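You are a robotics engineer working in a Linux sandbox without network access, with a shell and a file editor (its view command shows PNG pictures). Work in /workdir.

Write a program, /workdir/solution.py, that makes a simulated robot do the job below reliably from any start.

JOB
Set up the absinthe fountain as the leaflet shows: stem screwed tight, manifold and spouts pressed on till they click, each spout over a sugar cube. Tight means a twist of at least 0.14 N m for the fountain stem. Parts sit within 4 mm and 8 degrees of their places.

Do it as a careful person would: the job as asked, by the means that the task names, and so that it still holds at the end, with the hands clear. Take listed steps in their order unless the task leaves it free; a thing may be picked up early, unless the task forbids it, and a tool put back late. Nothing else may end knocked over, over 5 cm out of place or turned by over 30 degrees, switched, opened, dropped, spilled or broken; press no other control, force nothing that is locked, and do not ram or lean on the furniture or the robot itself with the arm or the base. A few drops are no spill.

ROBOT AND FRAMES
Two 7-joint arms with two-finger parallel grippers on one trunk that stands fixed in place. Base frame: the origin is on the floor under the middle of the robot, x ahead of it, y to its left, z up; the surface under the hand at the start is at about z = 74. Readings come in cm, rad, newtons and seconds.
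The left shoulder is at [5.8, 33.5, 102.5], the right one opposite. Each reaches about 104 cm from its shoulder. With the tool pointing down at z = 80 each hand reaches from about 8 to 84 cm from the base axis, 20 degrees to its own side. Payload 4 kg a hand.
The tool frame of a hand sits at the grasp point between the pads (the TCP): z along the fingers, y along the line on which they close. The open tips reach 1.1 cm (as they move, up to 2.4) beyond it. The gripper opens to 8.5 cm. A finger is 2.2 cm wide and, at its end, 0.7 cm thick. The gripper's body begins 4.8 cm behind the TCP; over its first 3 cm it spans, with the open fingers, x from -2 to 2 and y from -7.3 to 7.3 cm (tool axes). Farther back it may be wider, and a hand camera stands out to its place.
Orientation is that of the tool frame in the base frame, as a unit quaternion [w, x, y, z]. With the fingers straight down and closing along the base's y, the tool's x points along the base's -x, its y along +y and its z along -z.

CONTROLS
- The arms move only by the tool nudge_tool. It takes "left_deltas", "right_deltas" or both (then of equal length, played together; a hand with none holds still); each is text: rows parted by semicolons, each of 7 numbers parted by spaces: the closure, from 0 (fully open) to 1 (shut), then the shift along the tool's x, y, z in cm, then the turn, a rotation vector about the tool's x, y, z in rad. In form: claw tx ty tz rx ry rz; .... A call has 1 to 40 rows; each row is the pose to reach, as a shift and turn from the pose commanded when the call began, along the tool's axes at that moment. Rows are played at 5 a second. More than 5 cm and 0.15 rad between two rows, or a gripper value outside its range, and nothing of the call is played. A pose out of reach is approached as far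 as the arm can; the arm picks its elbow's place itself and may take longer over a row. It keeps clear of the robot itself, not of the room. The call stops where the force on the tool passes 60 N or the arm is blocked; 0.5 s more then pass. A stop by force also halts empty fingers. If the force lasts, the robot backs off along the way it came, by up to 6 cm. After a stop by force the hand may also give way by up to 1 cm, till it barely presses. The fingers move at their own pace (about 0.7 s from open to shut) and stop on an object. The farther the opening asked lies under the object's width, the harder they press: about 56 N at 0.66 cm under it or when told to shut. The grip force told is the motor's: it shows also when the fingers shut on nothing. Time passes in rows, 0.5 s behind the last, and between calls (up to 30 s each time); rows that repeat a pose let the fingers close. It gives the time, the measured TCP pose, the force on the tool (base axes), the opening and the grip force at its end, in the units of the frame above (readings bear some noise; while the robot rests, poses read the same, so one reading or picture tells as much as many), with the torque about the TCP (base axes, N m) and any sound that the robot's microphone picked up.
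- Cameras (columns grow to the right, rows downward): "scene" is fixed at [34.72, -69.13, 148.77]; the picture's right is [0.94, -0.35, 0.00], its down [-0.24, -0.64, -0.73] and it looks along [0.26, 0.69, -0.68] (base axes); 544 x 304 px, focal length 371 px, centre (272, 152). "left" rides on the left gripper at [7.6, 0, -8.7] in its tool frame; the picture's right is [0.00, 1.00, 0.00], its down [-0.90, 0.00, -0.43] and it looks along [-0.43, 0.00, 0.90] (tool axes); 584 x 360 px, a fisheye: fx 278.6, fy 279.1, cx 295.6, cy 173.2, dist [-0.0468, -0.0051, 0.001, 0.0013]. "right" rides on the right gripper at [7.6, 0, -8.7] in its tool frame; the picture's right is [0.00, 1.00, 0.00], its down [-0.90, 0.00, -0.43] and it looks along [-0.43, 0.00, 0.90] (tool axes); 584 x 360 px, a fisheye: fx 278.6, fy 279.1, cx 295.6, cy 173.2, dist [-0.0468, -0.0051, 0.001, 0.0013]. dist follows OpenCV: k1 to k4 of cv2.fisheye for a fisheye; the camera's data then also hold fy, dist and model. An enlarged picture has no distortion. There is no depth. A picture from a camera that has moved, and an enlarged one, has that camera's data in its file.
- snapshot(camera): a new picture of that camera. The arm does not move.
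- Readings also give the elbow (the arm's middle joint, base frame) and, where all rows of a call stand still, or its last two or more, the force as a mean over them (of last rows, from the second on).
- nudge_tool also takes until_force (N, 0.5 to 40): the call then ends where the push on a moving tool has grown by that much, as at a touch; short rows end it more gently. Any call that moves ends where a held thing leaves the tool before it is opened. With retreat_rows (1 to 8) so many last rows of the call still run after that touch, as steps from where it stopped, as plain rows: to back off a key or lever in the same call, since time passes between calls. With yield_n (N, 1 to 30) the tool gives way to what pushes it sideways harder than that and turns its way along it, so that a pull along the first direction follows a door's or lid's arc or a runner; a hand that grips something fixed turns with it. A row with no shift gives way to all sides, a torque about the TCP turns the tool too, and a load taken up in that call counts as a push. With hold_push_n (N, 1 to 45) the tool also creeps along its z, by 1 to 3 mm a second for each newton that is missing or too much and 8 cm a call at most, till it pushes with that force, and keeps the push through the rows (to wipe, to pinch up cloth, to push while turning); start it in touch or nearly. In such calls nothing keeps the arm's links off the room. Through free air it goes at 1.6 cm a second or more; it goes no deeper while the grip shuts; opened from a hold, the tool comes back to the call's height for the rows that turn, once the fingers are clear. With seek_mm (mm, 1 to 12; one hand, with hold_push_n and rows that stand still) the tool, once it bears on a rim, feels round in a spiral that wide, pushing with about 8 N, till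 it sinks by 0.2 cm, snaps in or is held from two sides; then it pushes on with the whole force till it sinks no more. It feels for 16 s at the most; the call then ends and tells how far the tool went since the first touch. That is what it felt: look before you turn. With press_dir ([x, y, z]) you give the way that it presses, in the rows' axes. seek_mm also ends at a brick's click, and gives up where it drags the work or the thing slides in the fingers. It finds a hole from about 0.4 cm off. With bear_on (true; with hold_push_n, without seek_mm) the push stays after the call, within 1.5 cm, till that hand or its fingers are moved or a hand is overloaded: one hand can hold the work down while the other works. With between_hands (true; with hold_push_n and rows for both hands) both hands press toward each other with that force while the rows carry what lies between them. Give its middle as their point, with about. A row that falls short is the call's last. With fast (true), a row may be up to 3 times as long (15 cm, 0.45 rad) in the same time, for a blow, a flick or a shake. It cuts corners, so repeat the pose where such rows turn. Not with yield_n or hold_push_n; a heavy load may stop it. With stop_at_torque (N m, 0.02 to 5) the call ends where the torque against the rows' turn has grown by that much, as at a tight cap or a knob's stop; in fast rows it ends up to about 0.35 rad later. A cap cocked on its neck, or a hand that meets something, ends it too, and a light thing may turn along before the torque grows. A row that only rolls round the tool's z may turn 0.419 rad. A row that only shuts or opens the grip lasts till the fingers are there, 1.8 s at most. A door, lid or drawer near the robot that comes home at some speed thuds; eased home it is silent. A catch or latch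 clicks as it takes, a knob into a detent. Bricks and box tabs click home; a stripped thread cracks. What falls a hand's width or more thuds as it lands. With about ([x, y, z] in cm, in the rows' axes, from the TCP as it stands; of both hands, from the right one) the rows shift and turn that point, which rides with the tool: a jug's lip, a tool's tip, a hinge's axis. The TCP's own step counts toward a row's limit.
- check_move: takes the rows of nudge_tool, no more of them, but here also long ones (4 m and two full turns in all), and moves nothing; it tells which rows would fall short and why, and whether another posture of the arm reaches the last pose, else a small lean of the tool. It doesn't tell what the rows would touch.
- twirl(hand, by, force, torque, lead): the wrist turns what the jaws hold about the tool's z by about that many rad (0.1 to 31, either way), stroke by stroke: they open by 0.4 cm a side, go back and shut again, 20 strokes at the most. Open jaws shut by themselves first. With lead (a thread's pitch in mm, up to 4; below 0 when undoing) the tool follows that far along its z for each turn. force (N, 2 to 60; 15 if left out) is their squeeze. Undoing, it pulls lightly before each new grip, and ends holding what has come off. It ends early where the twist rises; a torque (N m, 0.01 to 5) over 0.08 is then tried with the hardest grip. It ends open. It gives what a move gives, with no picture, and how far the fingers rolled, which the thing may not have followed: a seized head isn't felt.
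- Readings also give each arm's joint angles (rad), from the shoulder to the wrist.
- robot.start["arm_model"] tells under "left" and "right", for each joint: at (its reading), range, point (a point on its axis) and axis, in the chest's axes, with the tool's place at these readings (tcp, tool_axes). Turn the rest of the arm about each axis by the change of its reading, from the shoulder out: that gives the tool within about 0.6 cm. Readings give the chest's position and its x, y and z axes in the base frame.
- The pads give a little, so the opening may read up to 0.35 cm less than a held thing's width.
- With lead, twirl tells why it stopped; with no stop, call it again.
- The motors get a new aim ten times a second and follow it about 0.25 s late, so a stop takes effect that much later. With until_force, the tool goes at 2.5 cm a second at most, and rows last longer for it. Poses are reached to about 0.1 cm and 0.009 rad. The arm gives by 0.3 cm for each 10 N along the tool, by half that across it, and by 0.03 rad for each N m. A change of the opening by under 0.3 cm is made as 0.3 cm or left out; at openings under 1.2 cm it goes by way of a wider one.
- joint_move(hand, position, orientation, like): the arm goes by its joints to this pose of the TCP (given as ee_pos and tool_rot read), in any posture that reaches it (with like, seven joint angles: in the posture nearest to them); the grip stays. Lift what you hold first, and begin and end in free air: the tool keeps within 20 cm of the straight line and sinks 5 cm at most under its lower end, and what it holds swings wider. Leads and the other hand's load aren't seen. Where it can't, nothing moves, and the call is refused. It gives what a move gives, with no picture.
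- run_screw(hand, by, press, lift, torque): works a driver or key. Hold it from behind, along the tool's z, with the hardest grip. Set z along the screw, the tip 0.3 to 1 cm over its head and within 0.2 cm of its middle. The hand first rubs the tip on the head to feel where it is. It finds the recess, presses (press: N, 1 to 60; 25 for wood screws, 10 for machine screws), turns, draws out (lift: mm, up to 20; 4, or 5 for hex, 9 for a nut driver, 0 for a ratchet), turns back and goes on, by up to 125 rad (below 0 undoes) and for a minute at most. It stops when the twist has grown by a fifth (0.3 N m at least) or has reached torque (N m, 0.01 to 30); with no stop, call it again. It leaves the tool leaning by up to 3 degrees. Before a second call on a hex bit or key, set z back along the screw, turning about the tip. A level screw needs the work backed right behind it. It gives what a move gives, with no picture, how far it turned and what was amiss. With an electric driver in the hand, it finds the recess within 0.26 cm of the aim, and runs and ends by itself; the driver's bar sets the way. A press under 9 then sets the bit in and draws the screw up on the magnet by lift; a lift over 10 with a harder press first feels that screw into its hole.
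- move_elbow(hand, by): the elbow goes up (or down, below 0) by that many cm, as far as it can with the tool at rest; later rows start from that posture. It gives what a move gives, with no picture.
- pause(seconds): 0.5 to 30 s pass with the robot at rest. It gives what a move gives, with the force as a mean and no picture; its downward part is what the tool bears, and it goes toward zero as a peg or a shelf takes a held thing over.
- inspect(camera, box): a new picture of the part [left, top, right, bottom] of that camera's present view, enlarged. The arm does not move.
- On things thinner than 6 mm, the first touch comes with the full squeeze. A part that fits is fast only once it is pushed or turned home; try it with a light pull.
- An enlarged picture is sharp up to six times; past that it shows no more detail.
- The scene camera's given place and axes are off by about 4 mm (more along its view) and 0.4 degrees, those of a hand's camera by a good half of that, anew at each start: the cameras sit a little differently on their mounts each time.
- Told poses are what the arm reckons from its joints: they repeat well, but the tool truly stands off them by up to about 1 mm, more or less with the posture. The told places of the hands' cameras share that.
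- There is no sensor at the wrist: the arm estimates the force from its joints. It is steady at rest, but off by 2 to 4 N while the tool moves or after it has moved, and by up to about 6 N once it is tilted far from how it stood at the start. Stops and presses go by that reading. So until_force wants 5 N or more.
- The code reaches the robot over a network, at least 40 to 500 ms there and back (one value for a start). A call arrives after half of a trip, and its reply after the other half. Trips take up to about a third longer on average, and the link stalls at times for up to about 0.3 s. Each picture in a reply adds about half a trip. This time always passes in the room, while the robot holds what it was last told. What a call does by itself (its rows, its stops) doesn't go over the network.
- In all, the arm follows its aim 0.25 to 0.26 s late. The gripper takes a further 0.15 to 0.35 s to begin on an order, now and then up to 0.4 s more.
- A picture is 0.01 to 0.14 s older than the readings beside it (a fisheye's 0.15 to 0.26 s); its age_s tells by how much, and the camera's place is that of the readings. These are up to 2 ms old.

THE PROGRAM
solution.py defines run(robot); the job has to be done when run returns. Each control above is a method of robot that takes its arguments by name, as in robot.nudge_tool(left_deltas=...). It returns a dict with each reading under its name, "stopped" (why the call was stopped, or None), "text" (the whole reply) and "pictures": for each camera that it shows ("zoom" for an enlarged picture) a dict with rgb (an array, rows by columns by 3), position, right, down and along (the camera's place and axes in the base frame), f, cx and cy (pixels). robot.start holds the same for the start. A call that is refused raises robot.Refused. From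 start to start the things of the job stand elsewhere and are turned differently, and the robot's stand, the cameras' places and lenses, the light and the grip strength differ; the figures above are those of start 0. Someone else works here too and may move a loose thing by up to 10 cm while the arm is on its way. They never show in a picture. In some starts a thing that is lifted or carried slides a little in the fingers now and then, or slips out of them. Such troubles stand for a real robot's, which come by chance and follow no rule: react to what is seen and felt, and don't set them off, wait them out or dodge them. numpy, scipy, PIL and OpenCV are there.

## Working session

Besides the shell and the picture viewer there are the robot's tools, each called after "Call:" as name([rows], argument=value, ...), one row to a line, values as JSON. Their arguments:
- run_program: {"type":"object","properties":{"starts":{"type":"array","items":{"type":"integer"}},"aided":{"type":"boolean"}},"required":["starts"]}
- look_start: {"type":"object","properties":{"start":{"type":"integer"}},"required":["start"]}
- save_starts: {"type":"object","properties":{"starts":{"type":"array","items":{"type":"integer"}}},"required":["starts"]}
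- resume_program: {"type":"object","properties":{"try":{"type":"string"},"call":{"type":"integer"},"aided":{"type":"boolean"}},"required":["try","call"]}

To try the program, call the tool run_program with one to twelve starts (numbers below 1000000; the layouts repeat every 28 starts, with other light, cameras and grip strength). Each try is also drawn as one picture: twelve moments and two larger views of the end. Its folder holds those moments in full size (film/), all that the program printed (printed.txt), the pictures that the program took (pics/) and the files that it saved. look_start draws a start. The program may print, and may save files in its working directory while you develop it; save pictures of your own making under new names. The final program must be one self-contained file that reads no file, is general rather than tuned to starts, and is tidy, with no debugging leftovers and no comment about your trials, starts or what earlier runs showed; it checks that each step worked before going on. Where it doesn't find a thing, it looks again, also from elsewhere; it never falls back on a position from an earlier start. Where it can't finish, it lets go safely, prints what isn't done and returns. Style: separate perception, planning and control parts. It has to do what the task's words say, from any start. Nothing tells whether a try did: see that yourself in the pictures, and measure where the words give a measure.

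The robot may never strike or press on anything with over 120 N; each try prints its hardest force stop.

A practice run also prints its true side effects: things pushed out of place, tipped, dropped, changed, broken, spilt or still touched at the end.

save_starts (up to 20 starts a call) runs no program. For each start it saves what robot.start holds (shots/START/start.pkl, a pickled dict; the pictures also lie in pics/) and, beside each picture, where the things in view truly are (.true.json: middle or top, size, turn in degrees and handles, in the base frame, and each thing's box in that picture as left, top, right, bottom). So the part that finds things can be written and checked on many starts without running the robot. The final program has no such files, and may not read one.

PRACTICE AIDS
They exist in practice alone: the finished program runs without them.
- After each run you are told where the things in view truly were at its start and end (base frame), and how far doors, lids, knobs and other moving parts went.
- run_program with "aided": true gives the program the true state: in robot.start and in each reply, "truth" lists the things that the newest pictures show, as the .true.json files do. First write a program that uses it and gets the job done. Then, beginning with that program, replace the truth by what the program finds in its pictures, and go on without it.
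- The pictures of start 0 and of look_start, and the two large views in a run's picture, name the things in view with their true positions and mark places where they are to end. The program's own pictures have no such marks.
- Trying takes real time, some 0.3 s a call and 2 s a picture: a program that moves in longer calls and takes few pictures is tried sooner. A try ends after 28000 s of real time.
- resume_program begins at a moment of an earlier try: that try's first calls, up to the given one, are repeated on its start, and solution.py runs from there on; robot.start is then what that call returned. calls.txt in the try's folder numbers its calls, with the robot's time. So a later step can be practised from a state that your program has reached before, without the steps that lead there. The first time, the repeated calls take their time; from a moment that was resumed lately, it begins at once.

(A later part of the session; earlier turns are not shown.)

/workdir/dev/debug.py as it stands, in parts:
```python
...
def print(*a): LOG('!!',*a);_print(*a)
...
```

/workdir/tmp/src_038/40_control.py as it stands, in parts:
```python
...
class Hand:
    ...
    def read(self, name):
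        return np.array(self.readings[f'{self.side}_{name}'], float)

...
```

View /workdir/tmp/m.png

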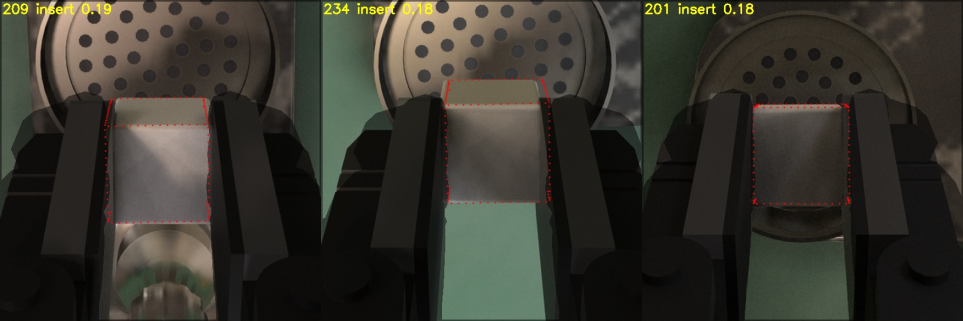

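```bash
cd /workdir && awk '/^#44[2-9] /' runs/039_start61/log.txt | cut -c1-170; python3 - <<'E'
import re,glob
for f in sorted(glob.glob('/workdir/runs/03[2379]_*/log.txt')):
    L=open(f).read().split('\n');on=False
    for i,l in enumerate(L):
        if l.startswith('== plan'): on=' seal ' in l;t=re.findall(r'tilt (\d+)',l)[-1];seen=False
        if on and 'insert/sight_held' in l: seen=True
        m=re.search(r'p=(\S+) (\S+) (\S+) F=(\S+ \S+ \S+) g=(2\.[23]\d?)/',l)
        if on and seen and m:
            n=re.search(r'F=(\S+ \S+ \S+) g=\S+ ?(.{0,30})',L[i+1]);seen=False
            nx=next((re.search(r'moved (\S+ \S+ \S+).*tilt=(\S+) yaw=\S+ z=.(\S+),',x) for x in L[i:i+12] if 'seal s=' in x and 'TRUE' in x),None)
            print(f.split('/')[3],'tilt',t,'release F',m[4],'| off',n and n.groups(),nx and nx.groups())
E
```

```text
#442    push_in/sight_held seal s=0.89 (was 0.71 0.85/0.89) moved -0.02 0.04 -0.09 0.7deg c=70.66 15.08 91.06 tilt=2.0 yaw=-142.6 | TRUE d=-0.14 -0.02 0.06 tilt=1 yaw=-11
#443 949.0 r nudge  p=71.18 13.43 92.60 F=4.6 3.3 12.1 g=2.37/0.7 
#444 950.6 r nudge  p=68.04 11.60 98.59 F=0.9 -0.7 0.8 g=2.37/0.1 
#445 951.5 l nudge  p=33.03 45.99 106.02 F=0.3 -3.6 -2.6 g=2.81/0.1 
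#446 956.2 r joint  p=61.13 -28.70 109.60 F=0.8 0.2 1.2 g=2.37/0.1 
#447 960.9 r joint  p=32.99 -46.05 106.01 F=1.5 1.1 -0.7 g=2.37/0.1 
#448 969.1 l joint  p=71.02 14.84 101.24 F=2.0 -1.9 -1.7 g=2.81/0.1 
#449    press_home/sight seal s=0.29 (was 0.19) moved -0.52 0.07 -0.02 0.0deg c=70.08 15.09 91.11 tilt=0.0 yaw=82.1 | TRUE d=1.08 -0.01 0.11 tilt=3 yaw=-105.0 z=[89.4, 92
032_start0 tilt 0 release F 0.5 0.5 1.0 | off ('0.9 -0.7 -0.5', '') ('-0.05 -0.03 0.01', '1', '89.5')
032_start3 tilt 0 release F -1.5 -0.1 0.9 | off ('-0.6 0.1 -0.2', '') ('0.14 -0.13 -0.27', '24', '90.1')
032_start32 tilt 0 release F 1.0 -0.6 -0.1 | off ('0.0 0.6 -0.5', '') ('0.02 -0.04 0.01', '3', '90.4')
032_start7 tilt 0 release F 0.4 -1.2 0.4 | off ('-0.1 -0.1 -0.2', '') ('0.08 -0.05 -0.05', '1', '89.4')
033_start29 tilt 0 release F -0.1 0.1 -0.8 | off ('1.1 0.4 -2.3', '') ('-0.01 0.02 -0.04', '1', '89.5')
033_start3 tilt 0 release F -2.1 0.5 -1.0 | off ('-0.4 1.0 0.4', '') ('-0.07 0.06 -0.05', '1', '89.5')
033_start30 tilt 0 release F 0.3 0.8 0.3 | off ('-0.4 1.2 0.0', '') ('-0.05 0.00 0.01', '2', '89.4')
033_start33 tilt 30 release F -0.1 -0.8 0.6 | off ('0.8 -0.4 1.1', '') ('-0.28 -0.03 0.00', '0', '74.0')
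033_start33 tilt 0 release F -0.2 0.7 1.1 | off ('0.5 2.3 -1.5', '') ('-0.14 0.06 -0.01', '4', '89.9')
033_start34 tilt 0 release F -0.9 0.4 -1.2 | off ('-0.3 0.6 -1.9', '') ('0.09 0.08 0.00', '0', '74.0')
033_start34 tilt 0 release F -0.4 1.6 1.4 | off ('-0.3 0.6 -2.3', '') ('-0.08 -0.13 0.43', '5', '90.2')
037_start36 tilt 0 release F 1.7 1.2 4.7 | off ('0.6 1.5 -0.9', '') ('0.03 0.04 0.21', '2', '89.5')
037_start37 tilt 0 release F -0.9 0.8 -1.9 | off ('-0.9 1.7 -3.8', '') ('0.01 0.22 0.00', '0', '74.0')
037_start37 tilt 0 release F -0.5 1.5 1.9 | off ('-1.3 2.8 0.0', '') ('0.06 0.46 0.00', '0', '74.0')
037_start37 tilt 0 release F -1.6 0.9 -0.8 | off ('-0.9 0.7 -2.8', '') ('-0.07 -0.10 0.05', '3', '89.4')
037_start38 tilt 15 release F -0.2 0.8 0.9 | off ('-0.2 -1.8 0.6', '') ('0.07 -0.30 0.07', '3', '89.6')
037_start39 tilt 0 release F 0.0 0.4 0.4 | off ('-0.9 -0.7 -1.6', '') ('-0.25 0.15 -0.08', '2', '89.4')
037_start40 tilt 0 release F 1.8 -1.1 1.0 | off ('0.2 -0.9 -0.4', '') ('0.08 -0.05 -0.03', '1', '89.4')
037_start41 tilt 0 release F 0.9 0.9 1.0 | off ('-0.2 -0.4 -0.1', '') ('0.01 -0.01 -0.03', '1', '89.4')
039_start56 tilt 0 release F -0.6 -0.5 -1.1 | off ('0.1 0.3 -0.9', '') ('0.06 -0.09 0.30', '4', '90.0')
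039_start57 tilt 0 release F -0.8 0.5 -0.8 | off ('-1.3 0.7 -2.3', '') ('-0.04 -0.12 -0.02', '2', '89.4')
039_start58 tilt 0 release F -0.5 1.2 0.8 | off ('-1.5 -1.0 -0.1', '') ('-0.13 -0.04 0.08', '3', '89.5')
039_start59 tilt 0 release F -0.5 0.0 -0.4 | off ('0.4 0.8 0.1', '') ('0.16 -0.05 0.28', '5', '90.7')
039_start61 tilt 30 release F 4.6 3.3 12.1 | off ('0.9 -0.7 0.8', '') ('-0.52 0.07 -0.02', '3', '89.4')
039_start62 tilt 0 release F -0.6 0.0 0.9 | off ('-1.5 -0.1 -1.2', '') ('0.05 -0.05 -0.04', '1', '89.4')
039_start63 tilt 0 release F -1.2 1.9 1.6 | off ('-0.6 1.8 1.0', '') ('0.07 0.04 -0.04', '1', '89.4')
```

```bash
cd /workdir; wc -l src/*.py; cat tools/build.sh; cat src/00_head.py src/10_shapes.py
```

```text
   98 src/00_head.py
  273 src/10_shapes.py
  352 src/20_see.py
  169 src/30_plan.py
  257 src/35_grasps.py
  185 src/40_control.py
  206 src/45_place.py
  382 src/50_job.py
 1922 total
#!/bin/bash
cd /workdir; cat src/*.py > solution.py; for f in "$@"; do cat dev/$f.py >> solution.py; done; python3 -c "import solution" && wc -l solution.py; rm -rf __pycache__
"""Sets up the absinthe fountain in the order of its leaflet.

The file has five parts: the shapes of the things, perception (edge models
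fitted to the hand cameras' pictures), planning (kinematics, clearance, grasps),
control (the hands) and the job itself.  Lengths are in cm, angles in rad,
forces in N; a pose is a 4 x 4 matrix in the robot's base frame.
"""
import contextlib
import copy
import itertools
from collections import Counter
from dataclasses import dataclass
from functools import cached_property

import cv2
import numpy as np
from scipy import ndimage, optimize
from scipy.spatial import cKDTree
from scipy.spatial.transform import Rotation

TABLE = 74.0


class Trouble(Exception):
    """A step did not go as it should; the message says how."""


class Refusal(Trouble):
    """The robot would not begin a move."""


class Lost(Trouble):
    """A thing is not where it was thought to be; it is marked to be looked for."""

    def __init__(self, thing, message):
        super().__init__(message)
        thing.missed = True


# ----------------------------------------------------------------- geometry

def shift(x=0.0, y=0.0, z=0.0):
    pose = np.eye(4)
    pose[:3, 3] = x, y, z
    return pose


def turn(x=0.0, y=0.0, z=0.0):
    """The pose of a rotation vector."""
    pose = np.eye(4)
    pose[:3, :3] = cv2.Rodrigues(np.array([x, y, z], float))[0]
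    return pose


def inverse(pose):
    return np.linalg.inv(pose)


def apply(pose, points):
    return np.asarray(points, float) @ pose[:3, :3].T + pose[:3, 3]


def lifted(pose, height):
    return shift(z=height) @ pose


def rotation_vector(pose):
    return Rotation.from_matrix(pose[:3, :3]).as_rotvec()


def yaw_of(pose):
    return np.arctan2(pose[1, 0], pose[0, 0])


def tilt_of(pose):
    return np.arccos(np.clip(pose[2, 2], -1, 1))


def distance(a, b):
    return np.linalg.norm(a[:3, 3] - b[:3, 3])


def height_over(a, b):
    return a[2, 3] - b[2, 3]


def unit(vectors):
    return vectors / (np.linalg.norm(vectors, axis=-1, keepdims=True) + 1e-12)


def around(count):
    return np.arange(count) * 2 * np.pi / count


UP = np.array([0.0, 0.0, 1.0])
DOWN = turn(y=np.pi)


# ------------------------------------------------------------------- shapes

def spread_along(corners, spacing):
    """Points along a polyline, with its direction at each."""
    points, directions = [], []
    for a, b in zip(corners[:-1], corners[1:]):
        count = max(1, round(np.linalg.norm(b - a) / spacing))
        points.append(a + np.outer((np.arange(count) + 0.5) / count, b - a))
        directions.append(np.tile(unit(b - a), (count, 1)))
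    return np.vstack(points), np.vstack(directions)


def circle(radius, z, spacing):
    """Points on a level circle, with their outward directions."""
    angles = around(max(8, round(2 * np.pi * radius / spacing)))
    outward = np.c_[np.cos(angles), np.sin(angles), 0 * angles]
    return radius * outward + [0, 0, z], outward


def within(polygon, x, y):
    inside = np.zeros(x.shape, bool)
    for (x0, y0), (x1, y1) in zip(polygon, np.roll(polygon, -1, axis=0)):
        if y0 != y1:
            inside ^= ((y0 > y) != (y1 > y)) & (x < x0 + (y - y0) * (x1 - x0) / (y1 - y0))
    return inside


class Lathe:
    """A solid of revolution; its profile (r, z) runs up the outside and down the inside."""

    def __init__(self, profile, colour, frame=np.eye(4)):
        self.profile, self.colour, self.frame = np.array(profile, float), colour, frame

    def contains(self, points):
        return within(self.profile, np.hypot(points[..., 0], points[..., 1]), points[..., 2])

    def skin(self, spacing):
        """Points of the surface and their normals."""
        rings = []
        for (r, z), (dr, dz) in zip(*spread_along(self.profile, spacing)):
            points, outward = circle(r, z, spacing)
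            rings.append((points, dz * outward - [0, 0, dr]))
        return [np.vstack(column) for column in zip(*rings)]

    def edges(self, eye, spacing):
        """Creases and outline as seen from `eye`: points, tangents and normals."""
        found = []
        sides = unit(np.diff(self.profile, axis=0))
        for (r, z), before, after in zip(self.profile[1:], sides, sides[1:]):
            if before @ after < 0.8:
                points, outward = circle(r, z, spacing)
                dr, dz = unit(before + after)
                found.append((points, np.cross(UP, outward), dz * outward - [0, 0, dr]))
        places, sides = spread_along(self.profile, spacing)
        (r, z), (dr, dz) = places.T, sides.T
        cosine = (r + dr * (eye[2] - z) / np.maximum(dz, 1e-6)) / (np.hypot(*eye[:2]) + 1e-6)
        grazed = (np.abs(cosine) < 1) & (dz > 0.2)
        for sign in (-1, 1):
            angle = np.arctan2(eye[1], eye[0]) + sign * np.arccos(np.clip(cosine, -1, 1))
            outward = np.c_[np.cos(angle), np.sin(angle), 0 * angle]
            points = r[:, None] * outward + np.outer(z, UP)
            normals = dz[:, None] * outward - np.outer(dr, UP)
            found.append((points[grazed], unit(np.cross(normals, eye - points))[grazed], normals[grazed]))
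        return [np.vstack(column) for column in zip(*found)]


class Prism:
    """An upright prism; its outline (x, y) runs anticlockwise."""

    def __init__(self, outline, bottom, top, colour, frame=np.eye(4)):
        self.outline, self.bottom, self.top = np.array(outline, float), bottom, top
        self.colour, self.frame = colour, frame
        self.loop = np.c_[np.vstack([self.outline, self.outline[:1]]), np.zeros(len(outline) + 1)]

    def contains(self, points):
        x, y, z = np.moveaxis(points, -1, 0)
        return within(self.outline, x, y) & (z > self.bottom) & (z < self.top)

    def skin(self, spacing):
        low, high = self.outline.min(axis=0), self.outline.max(axis=0)
        x, y = np.meshgrid(*[spread_along(np.array([[a], [b]]), spacing)[0] for a, b in zip(low, high)])
        face = np.c_[x.ravel(), y.ravel(), 0 * x.ravel()][within(self.outline, x, y).ravel()]
        found = [(face + z * UP, 0 * face + side * UP) for z, side in ((self.bottom, -1), (self.top, 1))]
        wall, along = spread_along(self.loop, spacing)
        for z in spread_along(np.array([[self.bottom], [self.top]]), spacing)[0]:
            found.append((wall + z * UP, np.cross(along, UP)))
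        return [np.vstack(column) for column in zip(*found)]

    def edges(self, eye, spacing):
        wall, along = spread_along(self.loop, spacing)
        found = [(wall + z * UP, along, unit(np.cross(along, UP) + side * UP))
                 for z, side in ((self.bottom, -1), (self.top, 1))]
        sides = unit(np.diff(self.loop, axis=0))
        for corner, before, after in zip(self.loop, np.roll(sides, 1, axis=0), sides):
            if before @ after < 0.5:
                points, up = spread_along(corner + np.outer([self.bottom, self.top], UP), spacing)
                found.append((points, up, np.cross(unit(before + after), up)))
        return [np.vstack(column) for column in zip(*found)]


def rod(radius, bottom, top, colour, frame=np.eye(4), bevel=0.04):
    return Lathe([(0, bottom + bevel), (radius - bevel, bottom + bevel), (radius, bottom + 3 * bevel),
                  (radius, top - 3 * bevel), (radius - bevel, top - bevel), (0, top - bevel)], colour, frame)


def pipe(start, end, radius, colour):
    way = np.subtract(end, start)
    slant = np.arctan2(way[0], way[2])
    return Lathe([(radius, 0), (radius, np.linalg.norm(way))], colour, shift(*start) @ turn(y=slant))


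def rectangle(length, width, corner=0.0):
    if not corner:
        return np.array([(1, -1), (1, 1), (-1, 1), (-1, -1)]) * [length / 2, width / 2]
    return [(x + corner * np.cos(angle), y + corner * np.sin(angle))
            for k, (x, y) in enumerate(rectangle(length - 2 * corner, width - 2 * corner))
            for angle in (k - 1 + np.linspace(0, 1, 6)) * np.pi / 2]


class Kind:
    """The shape that things of one kind share.

    `rests` are the poses in which such a thing stays put at the origin of a level
    surface, the usual one first; `period` is the turn about its own z after
    which it looks the same (0 for a round thing); `marks` are circles (r, z)
    that show on it besides its edges.
    """

    def __init__(self, name, solids, rests=(np.eye(4),), period=0.0, marks=()):
        self.name, self.solids, self.rests, self.period, self.marks = name, solids, rests, period, marks
        self.surface = np.vstack([apply(solid.frame, solid.skin(0.6)[0]) for solid in solids])
        low, high = self.surface.min(axis=0), self.surface.max(axis=0)
        self.middle = (low + high) / 2
        self.radius = np.linalg.norm(self.surface - self.middle, axis=1).max()
        self.spacing = 0.08 + 0.03 * self.radius
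        self.least_score = 0.42 if solids[0].colour == 'grey' else 0.33

    def seen(self, points, normals, eye):
        """Which of these points of its own the shape does not hide from `eye`."""
        reach = np.r_[0, np.geomspace(0.08, min(2 * self.radius, 12), 36)]
        rays = (points + 0.05 * normals)[:, None] + unit(eye - points)[:, None] * reach[:, None]
        hidden = np.zeros(len(points), bool)
        for solid in self.solids:
            if solid.colour != 'clear':
                hidden |= solid.contains(apply(inverse(solid.frame), rays)).any(axis=1)
        return ~hidden

    def edges(self, pose, eye):
        """The edges that show from `eye`: points, tangents and weights, in the base frame."""
        eye = apply(inverse(pose), eye)
        found = []
        for solid in self.solids:
            points, tangents, normals = solid.edges(apply(inverse(solid.frame), eye), self.spacing)
            axes = solid.frame[:3, :3].T
            weights = np.full(len(points), 0.25 if solid.colour == 'clear' else 1.0)
            if solid.colour == 'grey':
                # Metal that does not face upward mirrors the table and hardly shows against it.
                weights = np.interp(normals @ axes @ pose[2, :3], [-0.3, 0.4], [0.25, 1.0])
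            found.append(np.c_[apply(solid.frame, points), tangents @ axes, normals @ axes, weights])
        for radius, z in self.marks:
            points, outward = circle(radius, z, self.spacing)
            found.append(np.c_[points, np.cross(UP, outward), 0 * points + UP, np.ones(len(points))])
        found = np.vstack(found)
        found = found[self.seen(found[:, :3], found[:, 6:9], eye)]
        return apply(pose, found[:, :3]), found[:, 3:6] @ pose[:3, :3].T, found[:, 9]

    def patches(self, pose, eye):
        """Points of the faces that show from `eye`, by their colour."""
        eye, found = apply(inverse(pose), eye), {}
        for solid in self.solids:
            if solid.colour != 'clear':
                points, normals = solid.skin(2.5 * self.spacing)
                points, normals = apply(solid.frame, points), normals @ solid.frame[:3, :3].T
                facing = np.sum(normals * unit(eye - points), axis=1) > 0.55
                if solid.colour == 'grey':
                    facing &= normals @ pose[2, :3] > 0.7
                points = points[facing][self.seen(points[facing], normals[facing], eye)]
                found.setdefault(solid.colour, []).append(apply(pose, points))
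        return {colour: np.vstack(points) for colour, points in found.items()}


def lying(height, middle, slope=0.0):
    """The rest of a round thing on its side: the point `middle` of its axis is at `height`."""
    return shift(z=height) @ turn(y=np.pi / 2 + slope) @ shift(z=-middle)


RING_OFFSET, SOCKET_OFFSET, SOCKET_TOP, VALVE_OFFSET, BLOCK_TOP = 9.7, 3.4, 2.62, 3.62, 2.0

BASE = Kind('base', [
    Prism(rectangle(27.7, 9.4, 3.5), 0, 1.2, 'grey'),
    Lathe([(2.88, 1.2), (2.88, 1.5), (1.9, 1.8), (0, 1.8)], 'grey'),
    rod(0.44, 1.8, 2.65, 'gold'),
    *[Lathe([(3.06, 1.2), (3.06, 1.88), (2.7, 1.88), (2.7, 1.2)], 'grey', shift(x=side * RING_OFFSET))
      for side in (-1, 1)]], period=np.pi)
STEM = Kind('stem', [
    Lathe([(0, 0), (1.8, 0), (1.8, 1.4), (1.1, 2.2), (0.9, 3.0), (1.3, 4.2), (1.3, 6.5), (0.85, 7.5),
           (0.8, 9.8), (1.38, 10.7), (1.38, 11.2), (0, 11.2)], 'grey'),
    rod(0.6, 11.2, 12.4, 'gold')], rests=[lying(1.58, 6.2, 0.042), np.eye(4)])
GLASS = Kind('glass', [
    Lathe([(0, 0), (2.6, 0), (2.6, 0.25), (0.8, 0.4), (0.7, 1.4), (1.4, 2.2), (1.65, 3.2), (1.2, 4.0),
           (2.0, 5.0), (2.4, 5.84), (2.62, 6.9), (2.76, 8.4), (2.8, 8.8)], 'clear')],
    rests=[np.eye(4), lying(2.7, 4.4, -0.023)],
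    marks=[(2.81, 8.8), (2.6, 8.8), (2.76, 8.38), (2.2, 5.84), (2.56, 6.9), (1.28, 4.12)])
GRILLE = Kind('grille', [
    Lathe([(0, 0), (2.45, 0), (2.45, 0.7), (2.86, 0.7), (2.86, 1.7), (2.74, 1.7), (2.7, 1.04), (2.26, 0.86),
           (0, 0.76)], 'grey')], rests=[np.eye(4), shift(z=1.7) @ DOWN], marks=[(2.26, 0.88)])
CUBE = Kind('cube', [Prism(rectangle(1.58, 1.58), 0.05, 1.55, 'white')], period=np.pi / 2)
MANIFOLD = Kind('manifold', [
    Lathe([(0, 0), (1.35, 0), (1.35, 2.1), (2.39, 2.1), (2.39, 5.0), (2.05, 5.0), (2.0, 2.7), (0, 2.7)], 'grey'),
    *[Lathe([(0, 0.4), (0.83, 0.4), (0.83, SOCKET_TOP), (0.48, SOCKET_TOP), (0.48, 1.0), (0, 1.0)], 'grey',
            shift(x=side * SOCKET_OFFSET)) for side in (-1, 1)]],
    rests=[np.eye(4), *[lying(2.35, 2.5, slope) @ turn(z=np.pi / 2 + roll)
                        for slope in (-0.35, 0) for roll in (-0.21, 0.21)], shift(z=5.0) @ DOWN], period=np.pi)
SPOUT = Kind('spout', [
    rod(0.4, -1.45, 0, 'gold'),
    Lathe([(0, 0.04), (0.68, 0.04), (0.68, 1.14), (0.6, 1.26), (0, 1.26)], 'gold'),
    Lathe([(0, 0), (0.75, 0), (0.75, 1.35), (0, 1.43)], 'gold', shift(x=VALVE_OFFSET)),
    Prism(rectangle(1.51, 0.24), 1.45, 2.42, 'gold', shift(x=VALVE_OFFSET)),
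    Lathe([(0.33 * np.sin(angle), -0.33 * np.cos(angle)) for angle in np.linspace(0, np.pi, 7)], 'gold',
          shift(6.4, 0, -0.13) @ turn(x=np.pi / 2)),
    *[pipe(a, b, 0.33, 'gold') for a, b in itertools.pairwise(
        [(0.7, 0, 0.65), (5.62, 0, 0.65), (6.01, 0, 0.55), (6.3, 0, 0.26), (6.4, 0, -0.13), (6.4, 0, -1.1)])]],
    rests=[shift(z=0.75) @ turn(x=side * np.pi / 2) @ shift(-3.125, 0, -0.475) for side in (1, -1)],
    period=2 * np.pi)
SEAL = Kind('seal', [
    Lathe([(1.6, 0), (2.0, 0), (2.0, 2.5), (2.4, 2.5), (2.4, 3.0), (1.65, 3.0), (1.56, 2.72), (1.6, 0)], 'red')],
    rests=[np.eye(4), lying(2.2, 1.5, -0.197), shift(z=3.0) @ DOWN])
GLOBE = Kind('globe', [
    Lathe([(0, 0), (1.4, 0), (1.4, 2.1), (3.0, 2.6), (4.2, 3.8), (4.7, 5.5), (4.4, 7.4), (3.5, 8.9),
           (2.8, 9.45), (2.8, 11.0)], 'clear')],
    rests=[np.eye(4), lying(4.6, 5.5, -0.68)], marks=[(2.82, 11.0), (2.56, 11.0), (2.5, 9.64)])
LID = Kind('lid', [
    Lathe([(0, 0), (2.4, 0), (2.4, 0.8), (2.9, 0.8), (2.9, 1.1), (1.8, 1.7), (0.45, 2.1), (0.45, 2.8),
           (0.9, 2.8), (0.9, 3.7), (0.5, 4.0), (0, 4.1)], 'grey')], rests=[np.eye(4), lying(1.71, 2.05, 0.656)])
BLOCK = Kind('block', [
    Prism(rectangle(15, 4.4), 0, BLOCK_TOP, 'wood', shift(y=1.2)),
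    *[Prism(rectangle(1.6, 2.4), 0, 1.6, 'wood', shift(side * 5.8, -2.2)) for side in (-1, 1)]],
    period=2 * np.pi)
LEAFLET = Kind('leaflet', [
    Prism(rectangle(42, 29.7), -0.3, 0, 'white', shift(y=-9.65) @ turn(x=1.1) @ shift(y=14.85))], period=2 * np.pi)


@dataclass(eq=False)
class Thing:
    """One thing in the room.

    It is `fitted` as part of the fountain, `missed` if not seen where it should be,
    and `upset` if it may have fallen.
    """
    kind: Kind
    pose: np.ndarray
    fitted: bool = False
    missed: bool = False
    upset: bool = False

    @property
    def middle(self):
        return apply(self.pose, self.kind.middle)

    @property
    def top(self):
        return np.array([*self.middle[:2], self.surface()[:, 2].max() - 0.8])

    def surface(self):
        return apply(self.pose, self.kind.surface)

    def covers(self, point):
        """Whether a point lies within the thing's outline as seen from above."""
        return np.linalg.norm(self.surface()[:, :2] - point[:2], axis=1).min() < 0.6

    def meets(self, other):
        return self.covers(other.middle) or other.covers(self.middle)
```

```bash
cd /workdir; cat src/20_see.py
```

```text
# --------------------------------------------------------------- perception

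COLOURS = ('grey', 'gold', 'red', 'wood', 'white')
COLOUR_SHARE = 0.35
CAMERA_MOUNT = np.array([[0.0, -0.9021, -0.4315, 7.6],
                         [1.0, 0.0, 0.0, 0.0],
                         [0.0, -0.4315, 0.9021, -8.7],
                         [0.0, 0.0, 0.0, 1.0]])


def ramp(value, zero, one):
    return np.clip((value - zero) / (one - zero), 0, 1)


def colour_maps(rgb):
    """How well each pixel fits each of COLOURS."""
    rgb = cv2.GaussianBlur(rgb.astype(np.float32), (0, 0), 0.7)
    red, green, blue = np.moveaxis(np.log(rgb + 12), -1, 0)
    warm, greenish = red - green, 2 * green - red - blue
    grey = ramp(greenish, 0.25, 0.12) * ramp(warm, 0.24, 0.16) * ramp(warm, -0.14, -0.05)
    maps = {'grey': grey,
            'gold': ramp(greenish, 0.1, 0.25) * ramp(warm, -0.05, 0.05),
            'red': ramp(greenish, -0.08, -0.2) * ramp(warm, 0.25, 0.4),
            'wood': ramp(greenish, 0.15, 0.06) * ramp(warm, 0.1, 0.17) * ramp(warm, 0.5, 0.4),
            'white': grey * ramp(warm, 0.18, 0.1) * ramp(rgb[..., 1], 110, 190)}
    return [maps[colour] for colour in COLOURS]


def edge_map(rgb, valid, blur):
    """Thin edges as their strength times the cosine and sine of twice their direction."""
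    roots = np.sqrt(rgb.astype(np.float32) + 10)
    roots = cv2.GaussianBlur(2.2 * roots - 1.2 * roots.mean(axis=2, keepdims=True), (0, 0), blur)
    dx, dy = cv2.Sobel(roots, -1, 1, 0) / 8, cv2.Sobel(roots, -1, 0, 1) / 8
    doubled = np.sum(dx * dx - dy * dy + 2j * dx * dy, axis=2)
    size, angle = np.sqrt(np.abs(doubled)), np.angle(doubled) / 2
    rows, columns = np.indices(size.shape, np.float32)
    ridge = valid.copy()
    for side in (-1, 1):
        ridge &= size >= cv2.remap(size, columns + side * np.cos(angle), rows + side * np.sin(angle), cv2.INTER_LINEAR)
    noise = np.median(size[valid]) + 0.01 if valid.any() else 1.0
    strength = np.maximum(size - 1.8 * noise, 0)
    strength *= ridge / (strength + 2.0 * noise) / np.maximum(np.abs(np.cos(angle)), np.abs(np.sin(angle)))
    return -np.dstack([strength * np.cos(2 * angle), strength * np.sin(2 * angle)])


def widen(edges, blur):
    """Edges blurred so that a single one keeps its strength."""
    return cv2.GaussianBlur(edges, (0, 0), blur) * np.float32(blur * np.sqrt(2 * np.pi))


class Lens:
    """A camera's projection at the place where it stands."""

    def __init__(self, picture, pose):
        self.pose = pose
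        self.focal = np.array([picture['f'], picture.get('fy', picture['f'])])
        self.centre = np.array([picture['cx'], picture['cy']])
        self.distortion = picture['dist'] if picture.get('model') == 'fisheye' else None
        self.size = np.array(picture['rgb'].shape[1::-1])

    @property
    def eye(self):
        return self.pose[:3, 3]

    def project(self, points):
        local = (np.asarray(points) - self.eye) @ self.pose[:3, :3]
        if self.distortion is None:
            return self.centre + self.focal * local[..., :2] / np.maximum(local[..., 2:], 1e-3)
        aside = np.linalg.norm(local[..., :2], axis=-1, keepdims=True) + 1e-9
        angle = np.arctan2(aside, local[..., 2:]).clip(max=1.4)
        bent = angle * np.polyval([*self.distortion[::-1], 1], angle ** 2)
        return self.centre + self.focal * local[..., :2] * bent / aside


def told_pose(picture):
    pose = np.eye(4)
    pose[:3] = np.c_[picture['right'], picture['down'], picture['along'], picture['position']]
    return pose


class View(Lens):
    """A picture of a hand's camera, without what lies behind `covers`, the corners of convex bodies."""

    def __init__(self, picture, tool, mount_error, covers):
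        super().__init__(picture, tool @ mount_error @ inverse(tool) @ told_pose(picture))
        self.rgb, self.tool = np.asarray(picture['rgb']), tool
        valid = np.zeros(self.rgb.shape[:2], np.uint8)
        valid[3:-3, 3:-3] = 1
        if self.distortion is not None:
            cv2.circle(valid, self.centre.astype(int).tolist(), int(self.focal[0] * 0.97) + 100, 0, 200)
        for points in covers:
            if np.all((points - self.eye) @ self.pose[:3, 2] > 0.5):
                cv2.fillConvexPoly(valid, cv2.convexHull(self.project(points).clip(-9999, 9999).astype(np.int32)), 0)
        self.valid = valid > 0

    @cached_property
    def edges(self):
        return edge_map(self.rgb, self.valid, 1.2 if self.distortion is None else 0.8)

    @cached_property
    def colours(self):
        return dict(zip(COLOURS, np.float16(colour_maps(self.rgb))))

    def index(self, pixels):
        """Where these pixels lie in a flattened picture; those outside go to its rim."""
        pixels = (pixels + 0.5).clip(0, self.size - 1).astype(np.int32)
        return pixels[..., 1] * self.size[0] + pixels[..., 0]

    def shows(self, points):
        return self.valid.ravel()[self.index(self.project(points))]


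def nudged(pose, pivot, change):
    """A pose shifted along and turned about the axes of the frame `pivot`."""
    return pivot @ shift(*change[:3]) @ turn(*change[3:]) @ inverse(pivot) @ pose


def match(kind, pose, view, pivot, changes):
    """How well a view shows the shape at each of some small changes of a pose, and on how much of it."""
    def pixels(points):
        local = apply(inverse(pivot), points)
        motions = [0 * local + axis for axis in np.eye(3)] + [np.cross(axis, local) for axis in np.eye(3)]
        here = view.project(points)
        rates = np.array([view.project(points + 1e-3 * motion @ pivot[:3, :3].T) - here for motion in motions]) * 1e3
        return here.astype(np.float32) + np.tensordot(changes.astype(np.float32), rates.astype(np.float32), 1)

    points, tangents, weights = kind.edges(pose, view.eye)
    shown = view.shows(points)
    if shown.sum() < 10:
        return np.zeros(len(changes)), 0.0
    share = weights[shown].sum() / weights.sum()
    points, tangents, weights = points[shown], tangents[shown], weights[shown]
    along = unit(view.project(points + 0.01 * tangents) - view.project(points))
    places = pixels(points)
    scatter = np.sqrt(np.mean(np.sum((places - places.mean(axis=0)) * along[:, ::-1] * [1, -1], axis=2) ** 2))
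    found = widen(view.edges, float(np.clip(0.45 * scatter, 1.2, 12))).reshape(-1, 2)[view.index(places)]
    agreement = found[..., 0] * (along[:, 0] ** 2 - along[:, 1] ** 2) + found[..., 1] * 2 * along.prod(axis=1)
    scores = agreement.clip(0, 1) @ weights / weights.sum()
    tints = []
    for colour, points in kind.patches(pose, view.eye).items():
        points = points[view.shows(points)]
        if len(points):
            tints.append(view.colours[colour].ravel()[view.index(pixels(points))].mean(axis=1, dtype=float))
    if tints:
        scores = (1 - COLOUR_SHARE) * scores + COLOUR_SHARE * np.mean(tints, axis=0)
    return scores, share


def judge(kind, pose, views, pivot=np.eye(4), changes=np.zeros((1, 6))):
    scores, shares = zip(*[match(kind, pose, view, pivot, changes) for view in views])
    return np.array(shares) @ np.array(scores) / max(sum(shares), 0.3)


def fit(kind, pose, views, doubt, pivot=None):
    """The pose near `pose` that the views support best, and its score from 0 to 1.

    `doubt` gives the standard deviations of the shifts along and the turns about the
    axes of `pivot` (upright axes through the thing's middle if left out).  Samples are
    drawn round the best ones so far, on edges that get sharper as they close in.
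    """
    pivot = shift(*apply(pose, kind.middle)) if pivot is None else pivot
    doubt = np.array(doubt, float)
    free = np.flatnonzero(doubt)
    random = np.random.default_rng(0)
    mean, covariance = np.zeros(len(free)), np.eye(len(free))
    for _ in range(5 + len(free)):
        samples = random.multivariate_normal(mean, covariance, 120 * len(free))
        change, changes = np.zeros(6), np.zeros((len(samples), 6))
        change[free], changes[:, free] = mean * doubt[free], (samples - mean) * doubt[free]
        scores = judge(kind, nudged(pose, pivot, change), views, pivot, changes) - 0.003 * np.sum(samples ** 2, axis=1)
        best = samples[np.argsort(-scores)[:len(samples) // 12]]
        mean, covariance = best.mean(axis=0), 1.3 * np.atleast_2d(np.cov(best.T)) + 0.1 * covariance
    change[free] = mean * doubt[free]
    pose = nudged(pose, pivot, change)
    return pose, float(judge(kind, pose, views)[0])


def fit_sparingly(kind, pose, views, doubts, pivot, margin=0.03):
    """The fit within the first of ever wider doubts, unless one within a wider doubt is clearly better."""
    best, best_score = pose, -1.0
    for doubt in doubts:
        found, score = fit(kind, pose, views, doubt, pivot)
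        if score > best_score + margin:
            best, best_score = found, score
    return best, best_score


def resting_doubt(thing, slack):
    """How a thing that rests on a level surface may have moved, by about `slack` at its rim."""
    has_heading = thing.kind.period or abs(thing.pose[2, 2]) < 0.9
    return [slack, slack, 0, 0, 0, min(0.25, slack / thing.kind.radius) if has_heading else 0]


def estimate_mount_error(views, thing):
    """How a hand's camera sits off its told place, from several views of one upright round thing."""
    kind, top = thing.kind, UP * thing.kind.surface[:, 2].max()
    sightings = []
    for view in views:
        pose, score = fit(kind, thing.pose, [view], resting_doubt(thing, 0.4))
        if score > kind.least_score:
            sightings.append((view, apply(fit(kind, pose, [view], [0.1, 0.1, 0.25, 0, 0, 0])[0], top)))
    if len(sightings) < 5:
        raise Lost(thing, f'there are too few good views of the {kind.name}')

    def error(values):
        return CAMERA_MOUNT @ shift(*values[:3]) @ turn(*values[3:6]) @ inverse(CAMERA_MOUNT)

    def misfit(values):
        terms = [values[:3] / 0.22, values[3:6] / 0.004]
        for view, seen in sightings:
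            off = apply(view.tool @ error(values) @ inverse(view.tool), seen) - [*values[6:], TABLE + top[2]]
            ray = unit(seen - view.eye)
            terms.append((off - 0.85 * ray * (off @ ray)) / 0.03)
        return np.concatenate(terms)

    found = optimize.least_squares(misfit, np.r_[np.zeros(6), thing.pose[:2, 3]],
                                   x_scale=[1, 1, 1, 0.02, 0.02, 0.02, 1, 1])
    if np.sqrt(np.mean(found.fun[6:] ** 2)) > 2.5:
        raise Lost(thing, f'the views of the {kind.name} do not agree')
    return error(found.x)


class Overview:
    """Several views laid over each other on level planes, to search a part of the table.

    Unless things may have been `upset`, they are looked for in their usual rest alone.
    """

    CELL, FARTHEST = 0.2, 91

    def __init__(self, views, low, high, upset):
        self.views, self.low, self.upset = views, np.array(low, float), upset
        self.shape = np.round((np.array(high) - low) / self.CELL).astype(int)
        self.sheets = [self.rectify(view) for view in views]
        self.planes = {}

    def rectify(self, view):
        """A view's weighted edges and colours on the table round the point under the camera."""
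        height = view.eye[2] - TABLE
        half = int(1.25 * height / self.CELL)
        y, x = np.meshgrid(*[np.arange(-half, half + 1) * self.CELL] * 2)
        pixels = view.project(view.eye + np.dstack([x, y, 0 * x - height])).astype(np.float32)
        valid = cv2.remap(view.valid.astype(np.uint8), pixels, None, cv2.INTER_NEAREST) > 0
        rgb = cv2.remap(view.rgb, pixels, None, cv2.INTER_LINEAR)
        weight = valid * np.maximum((height ** 2 / (height ** 2 + x * x + y * y)) ** 3 - 0.058, 0)
        sheet = np.dstack([widen(edge_map(rgb, valid, 0.7), 1.1), *colour_maps(rgb), valid])
        return (sheet * (8000 * weight[..., None]).astype(np.float32)).astype(np.int16)

    def plane(self, z):
        """The two layers of edges and those of the colours, in per cent, at a height."""
        height = round(2 * (z - TABLE)) / 2
        if height not in self.planes:
            total = np.zeros((*self.shape, 3 + len(COLOURS)), np.float32)
            for view, sheet in zip(self.views, self.sheets):
                scale = 1 - height / (view.eye[2] - TABLE)
                x, y = (view.eye[:2] - self.low) / self.CELL - scale * (len(sheet) // 2)
                total += cv2.warpAffine(sheet, np.array([[scale, 0, y], [0, scale, x]]), self.shape[::-1].tolist())
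            layers = np.moveaxis(total[..., :-1] / (total[..., -1:] + 160), -1, 0)
            layers[:2] /= np.maximum(np.hypot(*layers[:2]), 1)
            self.planes[height] = np.ascontiguousarray(100 * layers, np.int8)
        return self.planes[height]

    def probes(self, kind, rest):
        """Points of a resting shape as seen from above, with tangent, colour (-1 at an edge) and weight."""
        pose, eye = lifted(rest, TABLE), np.array([0.1, 0, 500])
        points, tangents, weights = kind.edges(pose, eye)
        patches = {colour: spots for colour, spots in kind.patches(pose, eye).items() if len(spots)}
        groups = [(points, tangents, -1, weights, 1 - COLOUR_SHARE * bool(patches), 130)]
        groups += [(spots, 0 * spots, COLOURS.index(colour), np.ones(len(spots)), COLOUR_SHARE / len(patches), 40)
                   for colour, spots in patches.items()]
        rows = []
        for points, tangents, colour, weights, share, most in groups:
            usable = np.flatnonzero((points[:, 2] < TABLE + 12) & (np.abs(tangents[:, 2]) < 0.95))
            pick = np.random.default_rng(0).permutation(usable)[:most]
            rows.append(np.c_[points[pick], tangents[pick], np.full(len(pick), colour),
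                              share * weights[pick] / weights[pick].sum()])
        return np.vstack(rows)

    def support(self, probes, yaw):
        """How well the views agree with probes that are turned by `yaw`, for each cell of their origin."""
        total = np.zeros(self.shape, np.uint16)
        cells = np.round(apply(turn(z=yaw), probes[:, :3])[:, :2] / self.CELL).astype(int)
        for cell, (_, _, z, dx, dy, _, colour, weight) in zip(cells, probes):
            origins, spots = [tuple(map(slice, np.maximum(way, 0), np.maximum(self.shape + np.minimum(way, 0), 0)))
                              for way in (-cell, cell)]
            layers, angle = self.plane(z)[:, *spots], np.pi - 2 * (np.arctan2(dy, dx) + yaw)
            if colour >= 0:
                layers, angle = layers[[2 + int(colour)] * 2], 0
            total[origins] += cv2.addWeighted(layers[0], 500 * weight * np.cos(angle),
                                              layers[1], 500 * weight * np.sin(angle), 0, dtype=cv2.CV_16U)
        return total / np.float32(50000)

    def candidates(self, kind, rest):
        """Likely places for a shape at rest, the best first."""
        period = kind.period if abs(rest[2, 2]) > 0.99 else 2 * np.pi
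        probes = self.probes(kind, rest)
        best, best_yaw = np.zeros(self.shape, np.float32), np.zeros(self.shape)
        for yaw in np.arange(0, period + 1e-6, np.clip(0.5 / kind.radius, 0.05, 0.2)):
            score = self.support(probes, yaw)
            best_yaw[score > best] = yaw
            best = np.maximum(best, score)
        peaks = np.argwhere((best == ndimage.maximum_filter(best, 13)) & (best > 0.1))
        for cell in sorted(peaks, key=lambda cell: -best[tuple(cell)])[:200]:
            pose = shift(*(self.low + cell * self.CELL), TABLE) @ turn(z=best_yaw[tuple(cell)]) @ rest
            yield Thing(kind, pose, upset=self.upset)

    def plausible(self, thing):
        """Whether a thing would lie within reach with bare table round it, and not on a leaflet or the floor."""
        ring = thing.middle[:2] + circle(thing.kind.radius + 1, 0, 0.5)[0][:, :2]
        rows, columns = ((ring - self.low) / self.CELL).astype(int).clip(0, self.shape - 1).T
        colours = dict(zip(COLOURS, self.plane(TABLE)[2:, rows, columns]))
        cluttered = np.maximum(colours['grey'], colours['wood']).mean() > 35
        return thing.kind is LEAFLET or thing.middle[0] < self.FARTHEST and not cluttered

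    def refine(self, thing):
        """Fits a thing to the three views that show it best, and returns its score."""
        shares = np.array([view.shows(thing.surface()[::7]).mean() for view in self.views])
        ranges = np.array([np.linalg.norm(view.eye - thing.middle) for view in self.views])
        best = np.argsort(-shares ** 2 / ranges)[:3]
        poses, scores = zip(*[fit(thing.kind, thing.pose, [self.views[k]], resting_doubt(thing, 0.25)) for k in best])
        thing.pose = poses[np.argmax(scores)]
        weights = ramp(shares[best] / (shares.max() + 1e-6), 0.2, 0.6)
        return weights @ scores / max(weights.sum(), 1.5)

    def options(self, kind, count, known):
        """Things of a kind that may be at places which the `known` things leave free, each with its score."""
        rests = [(rest, None) for rest in kind.rests[:None if self.upset else 1]]
        rests[:0] = [(shift(z=BLOCK_TOP), thing) for thing in known if thing.kind is BLOCK and kind is CUBE]
        scored = []
        for rank, (rest, stand) in enumerate(rests):
            free = (thing for thing in self.candidates(kind, rest)
                    if (stand.covers(thing.middle) if stand else self.plausible(thing))
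                    and not any(thing.meets(other) for other in known if other is not stand))
            scored += [(self.refine(thing) - 0.05 * bool(rank), thing) for thing in itertools.islice(free, count)]
        return [(score, thing) for score, thing in scored if score > 0.28]

    def identify(self, wanted, known):
        """The things that together explain the views best, at most as many of each kind as are `wanted`."""
        spare = 12 if self.upset and len(wanted) < 3 else 2 + len(wanted) // 3
        scored = [entry for kind, count in wanted.items() for entry in self.options(kind, count + spare, known)]
        if not scored:
            return []
        scores, things = zip(*scored)
        rules = [([thing.kind is kind for thing in things], count) for kind, count in wanted.items()]
        rules += [([thing in pair for thing in things], 1)
                  for pair in itertools.combinations(things, 2) if Thing.meets(*pair)]
        members, limits = zip(*rules)
        best = optimize.milp(0.2 - np.array(scores), integrality=1, bounds=(0, 1),
                             constraints=(np.array(members, float), 0, limits))
        return [thing for thing, chosen in zip(things, best.x) if chosen > 0.5]
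```

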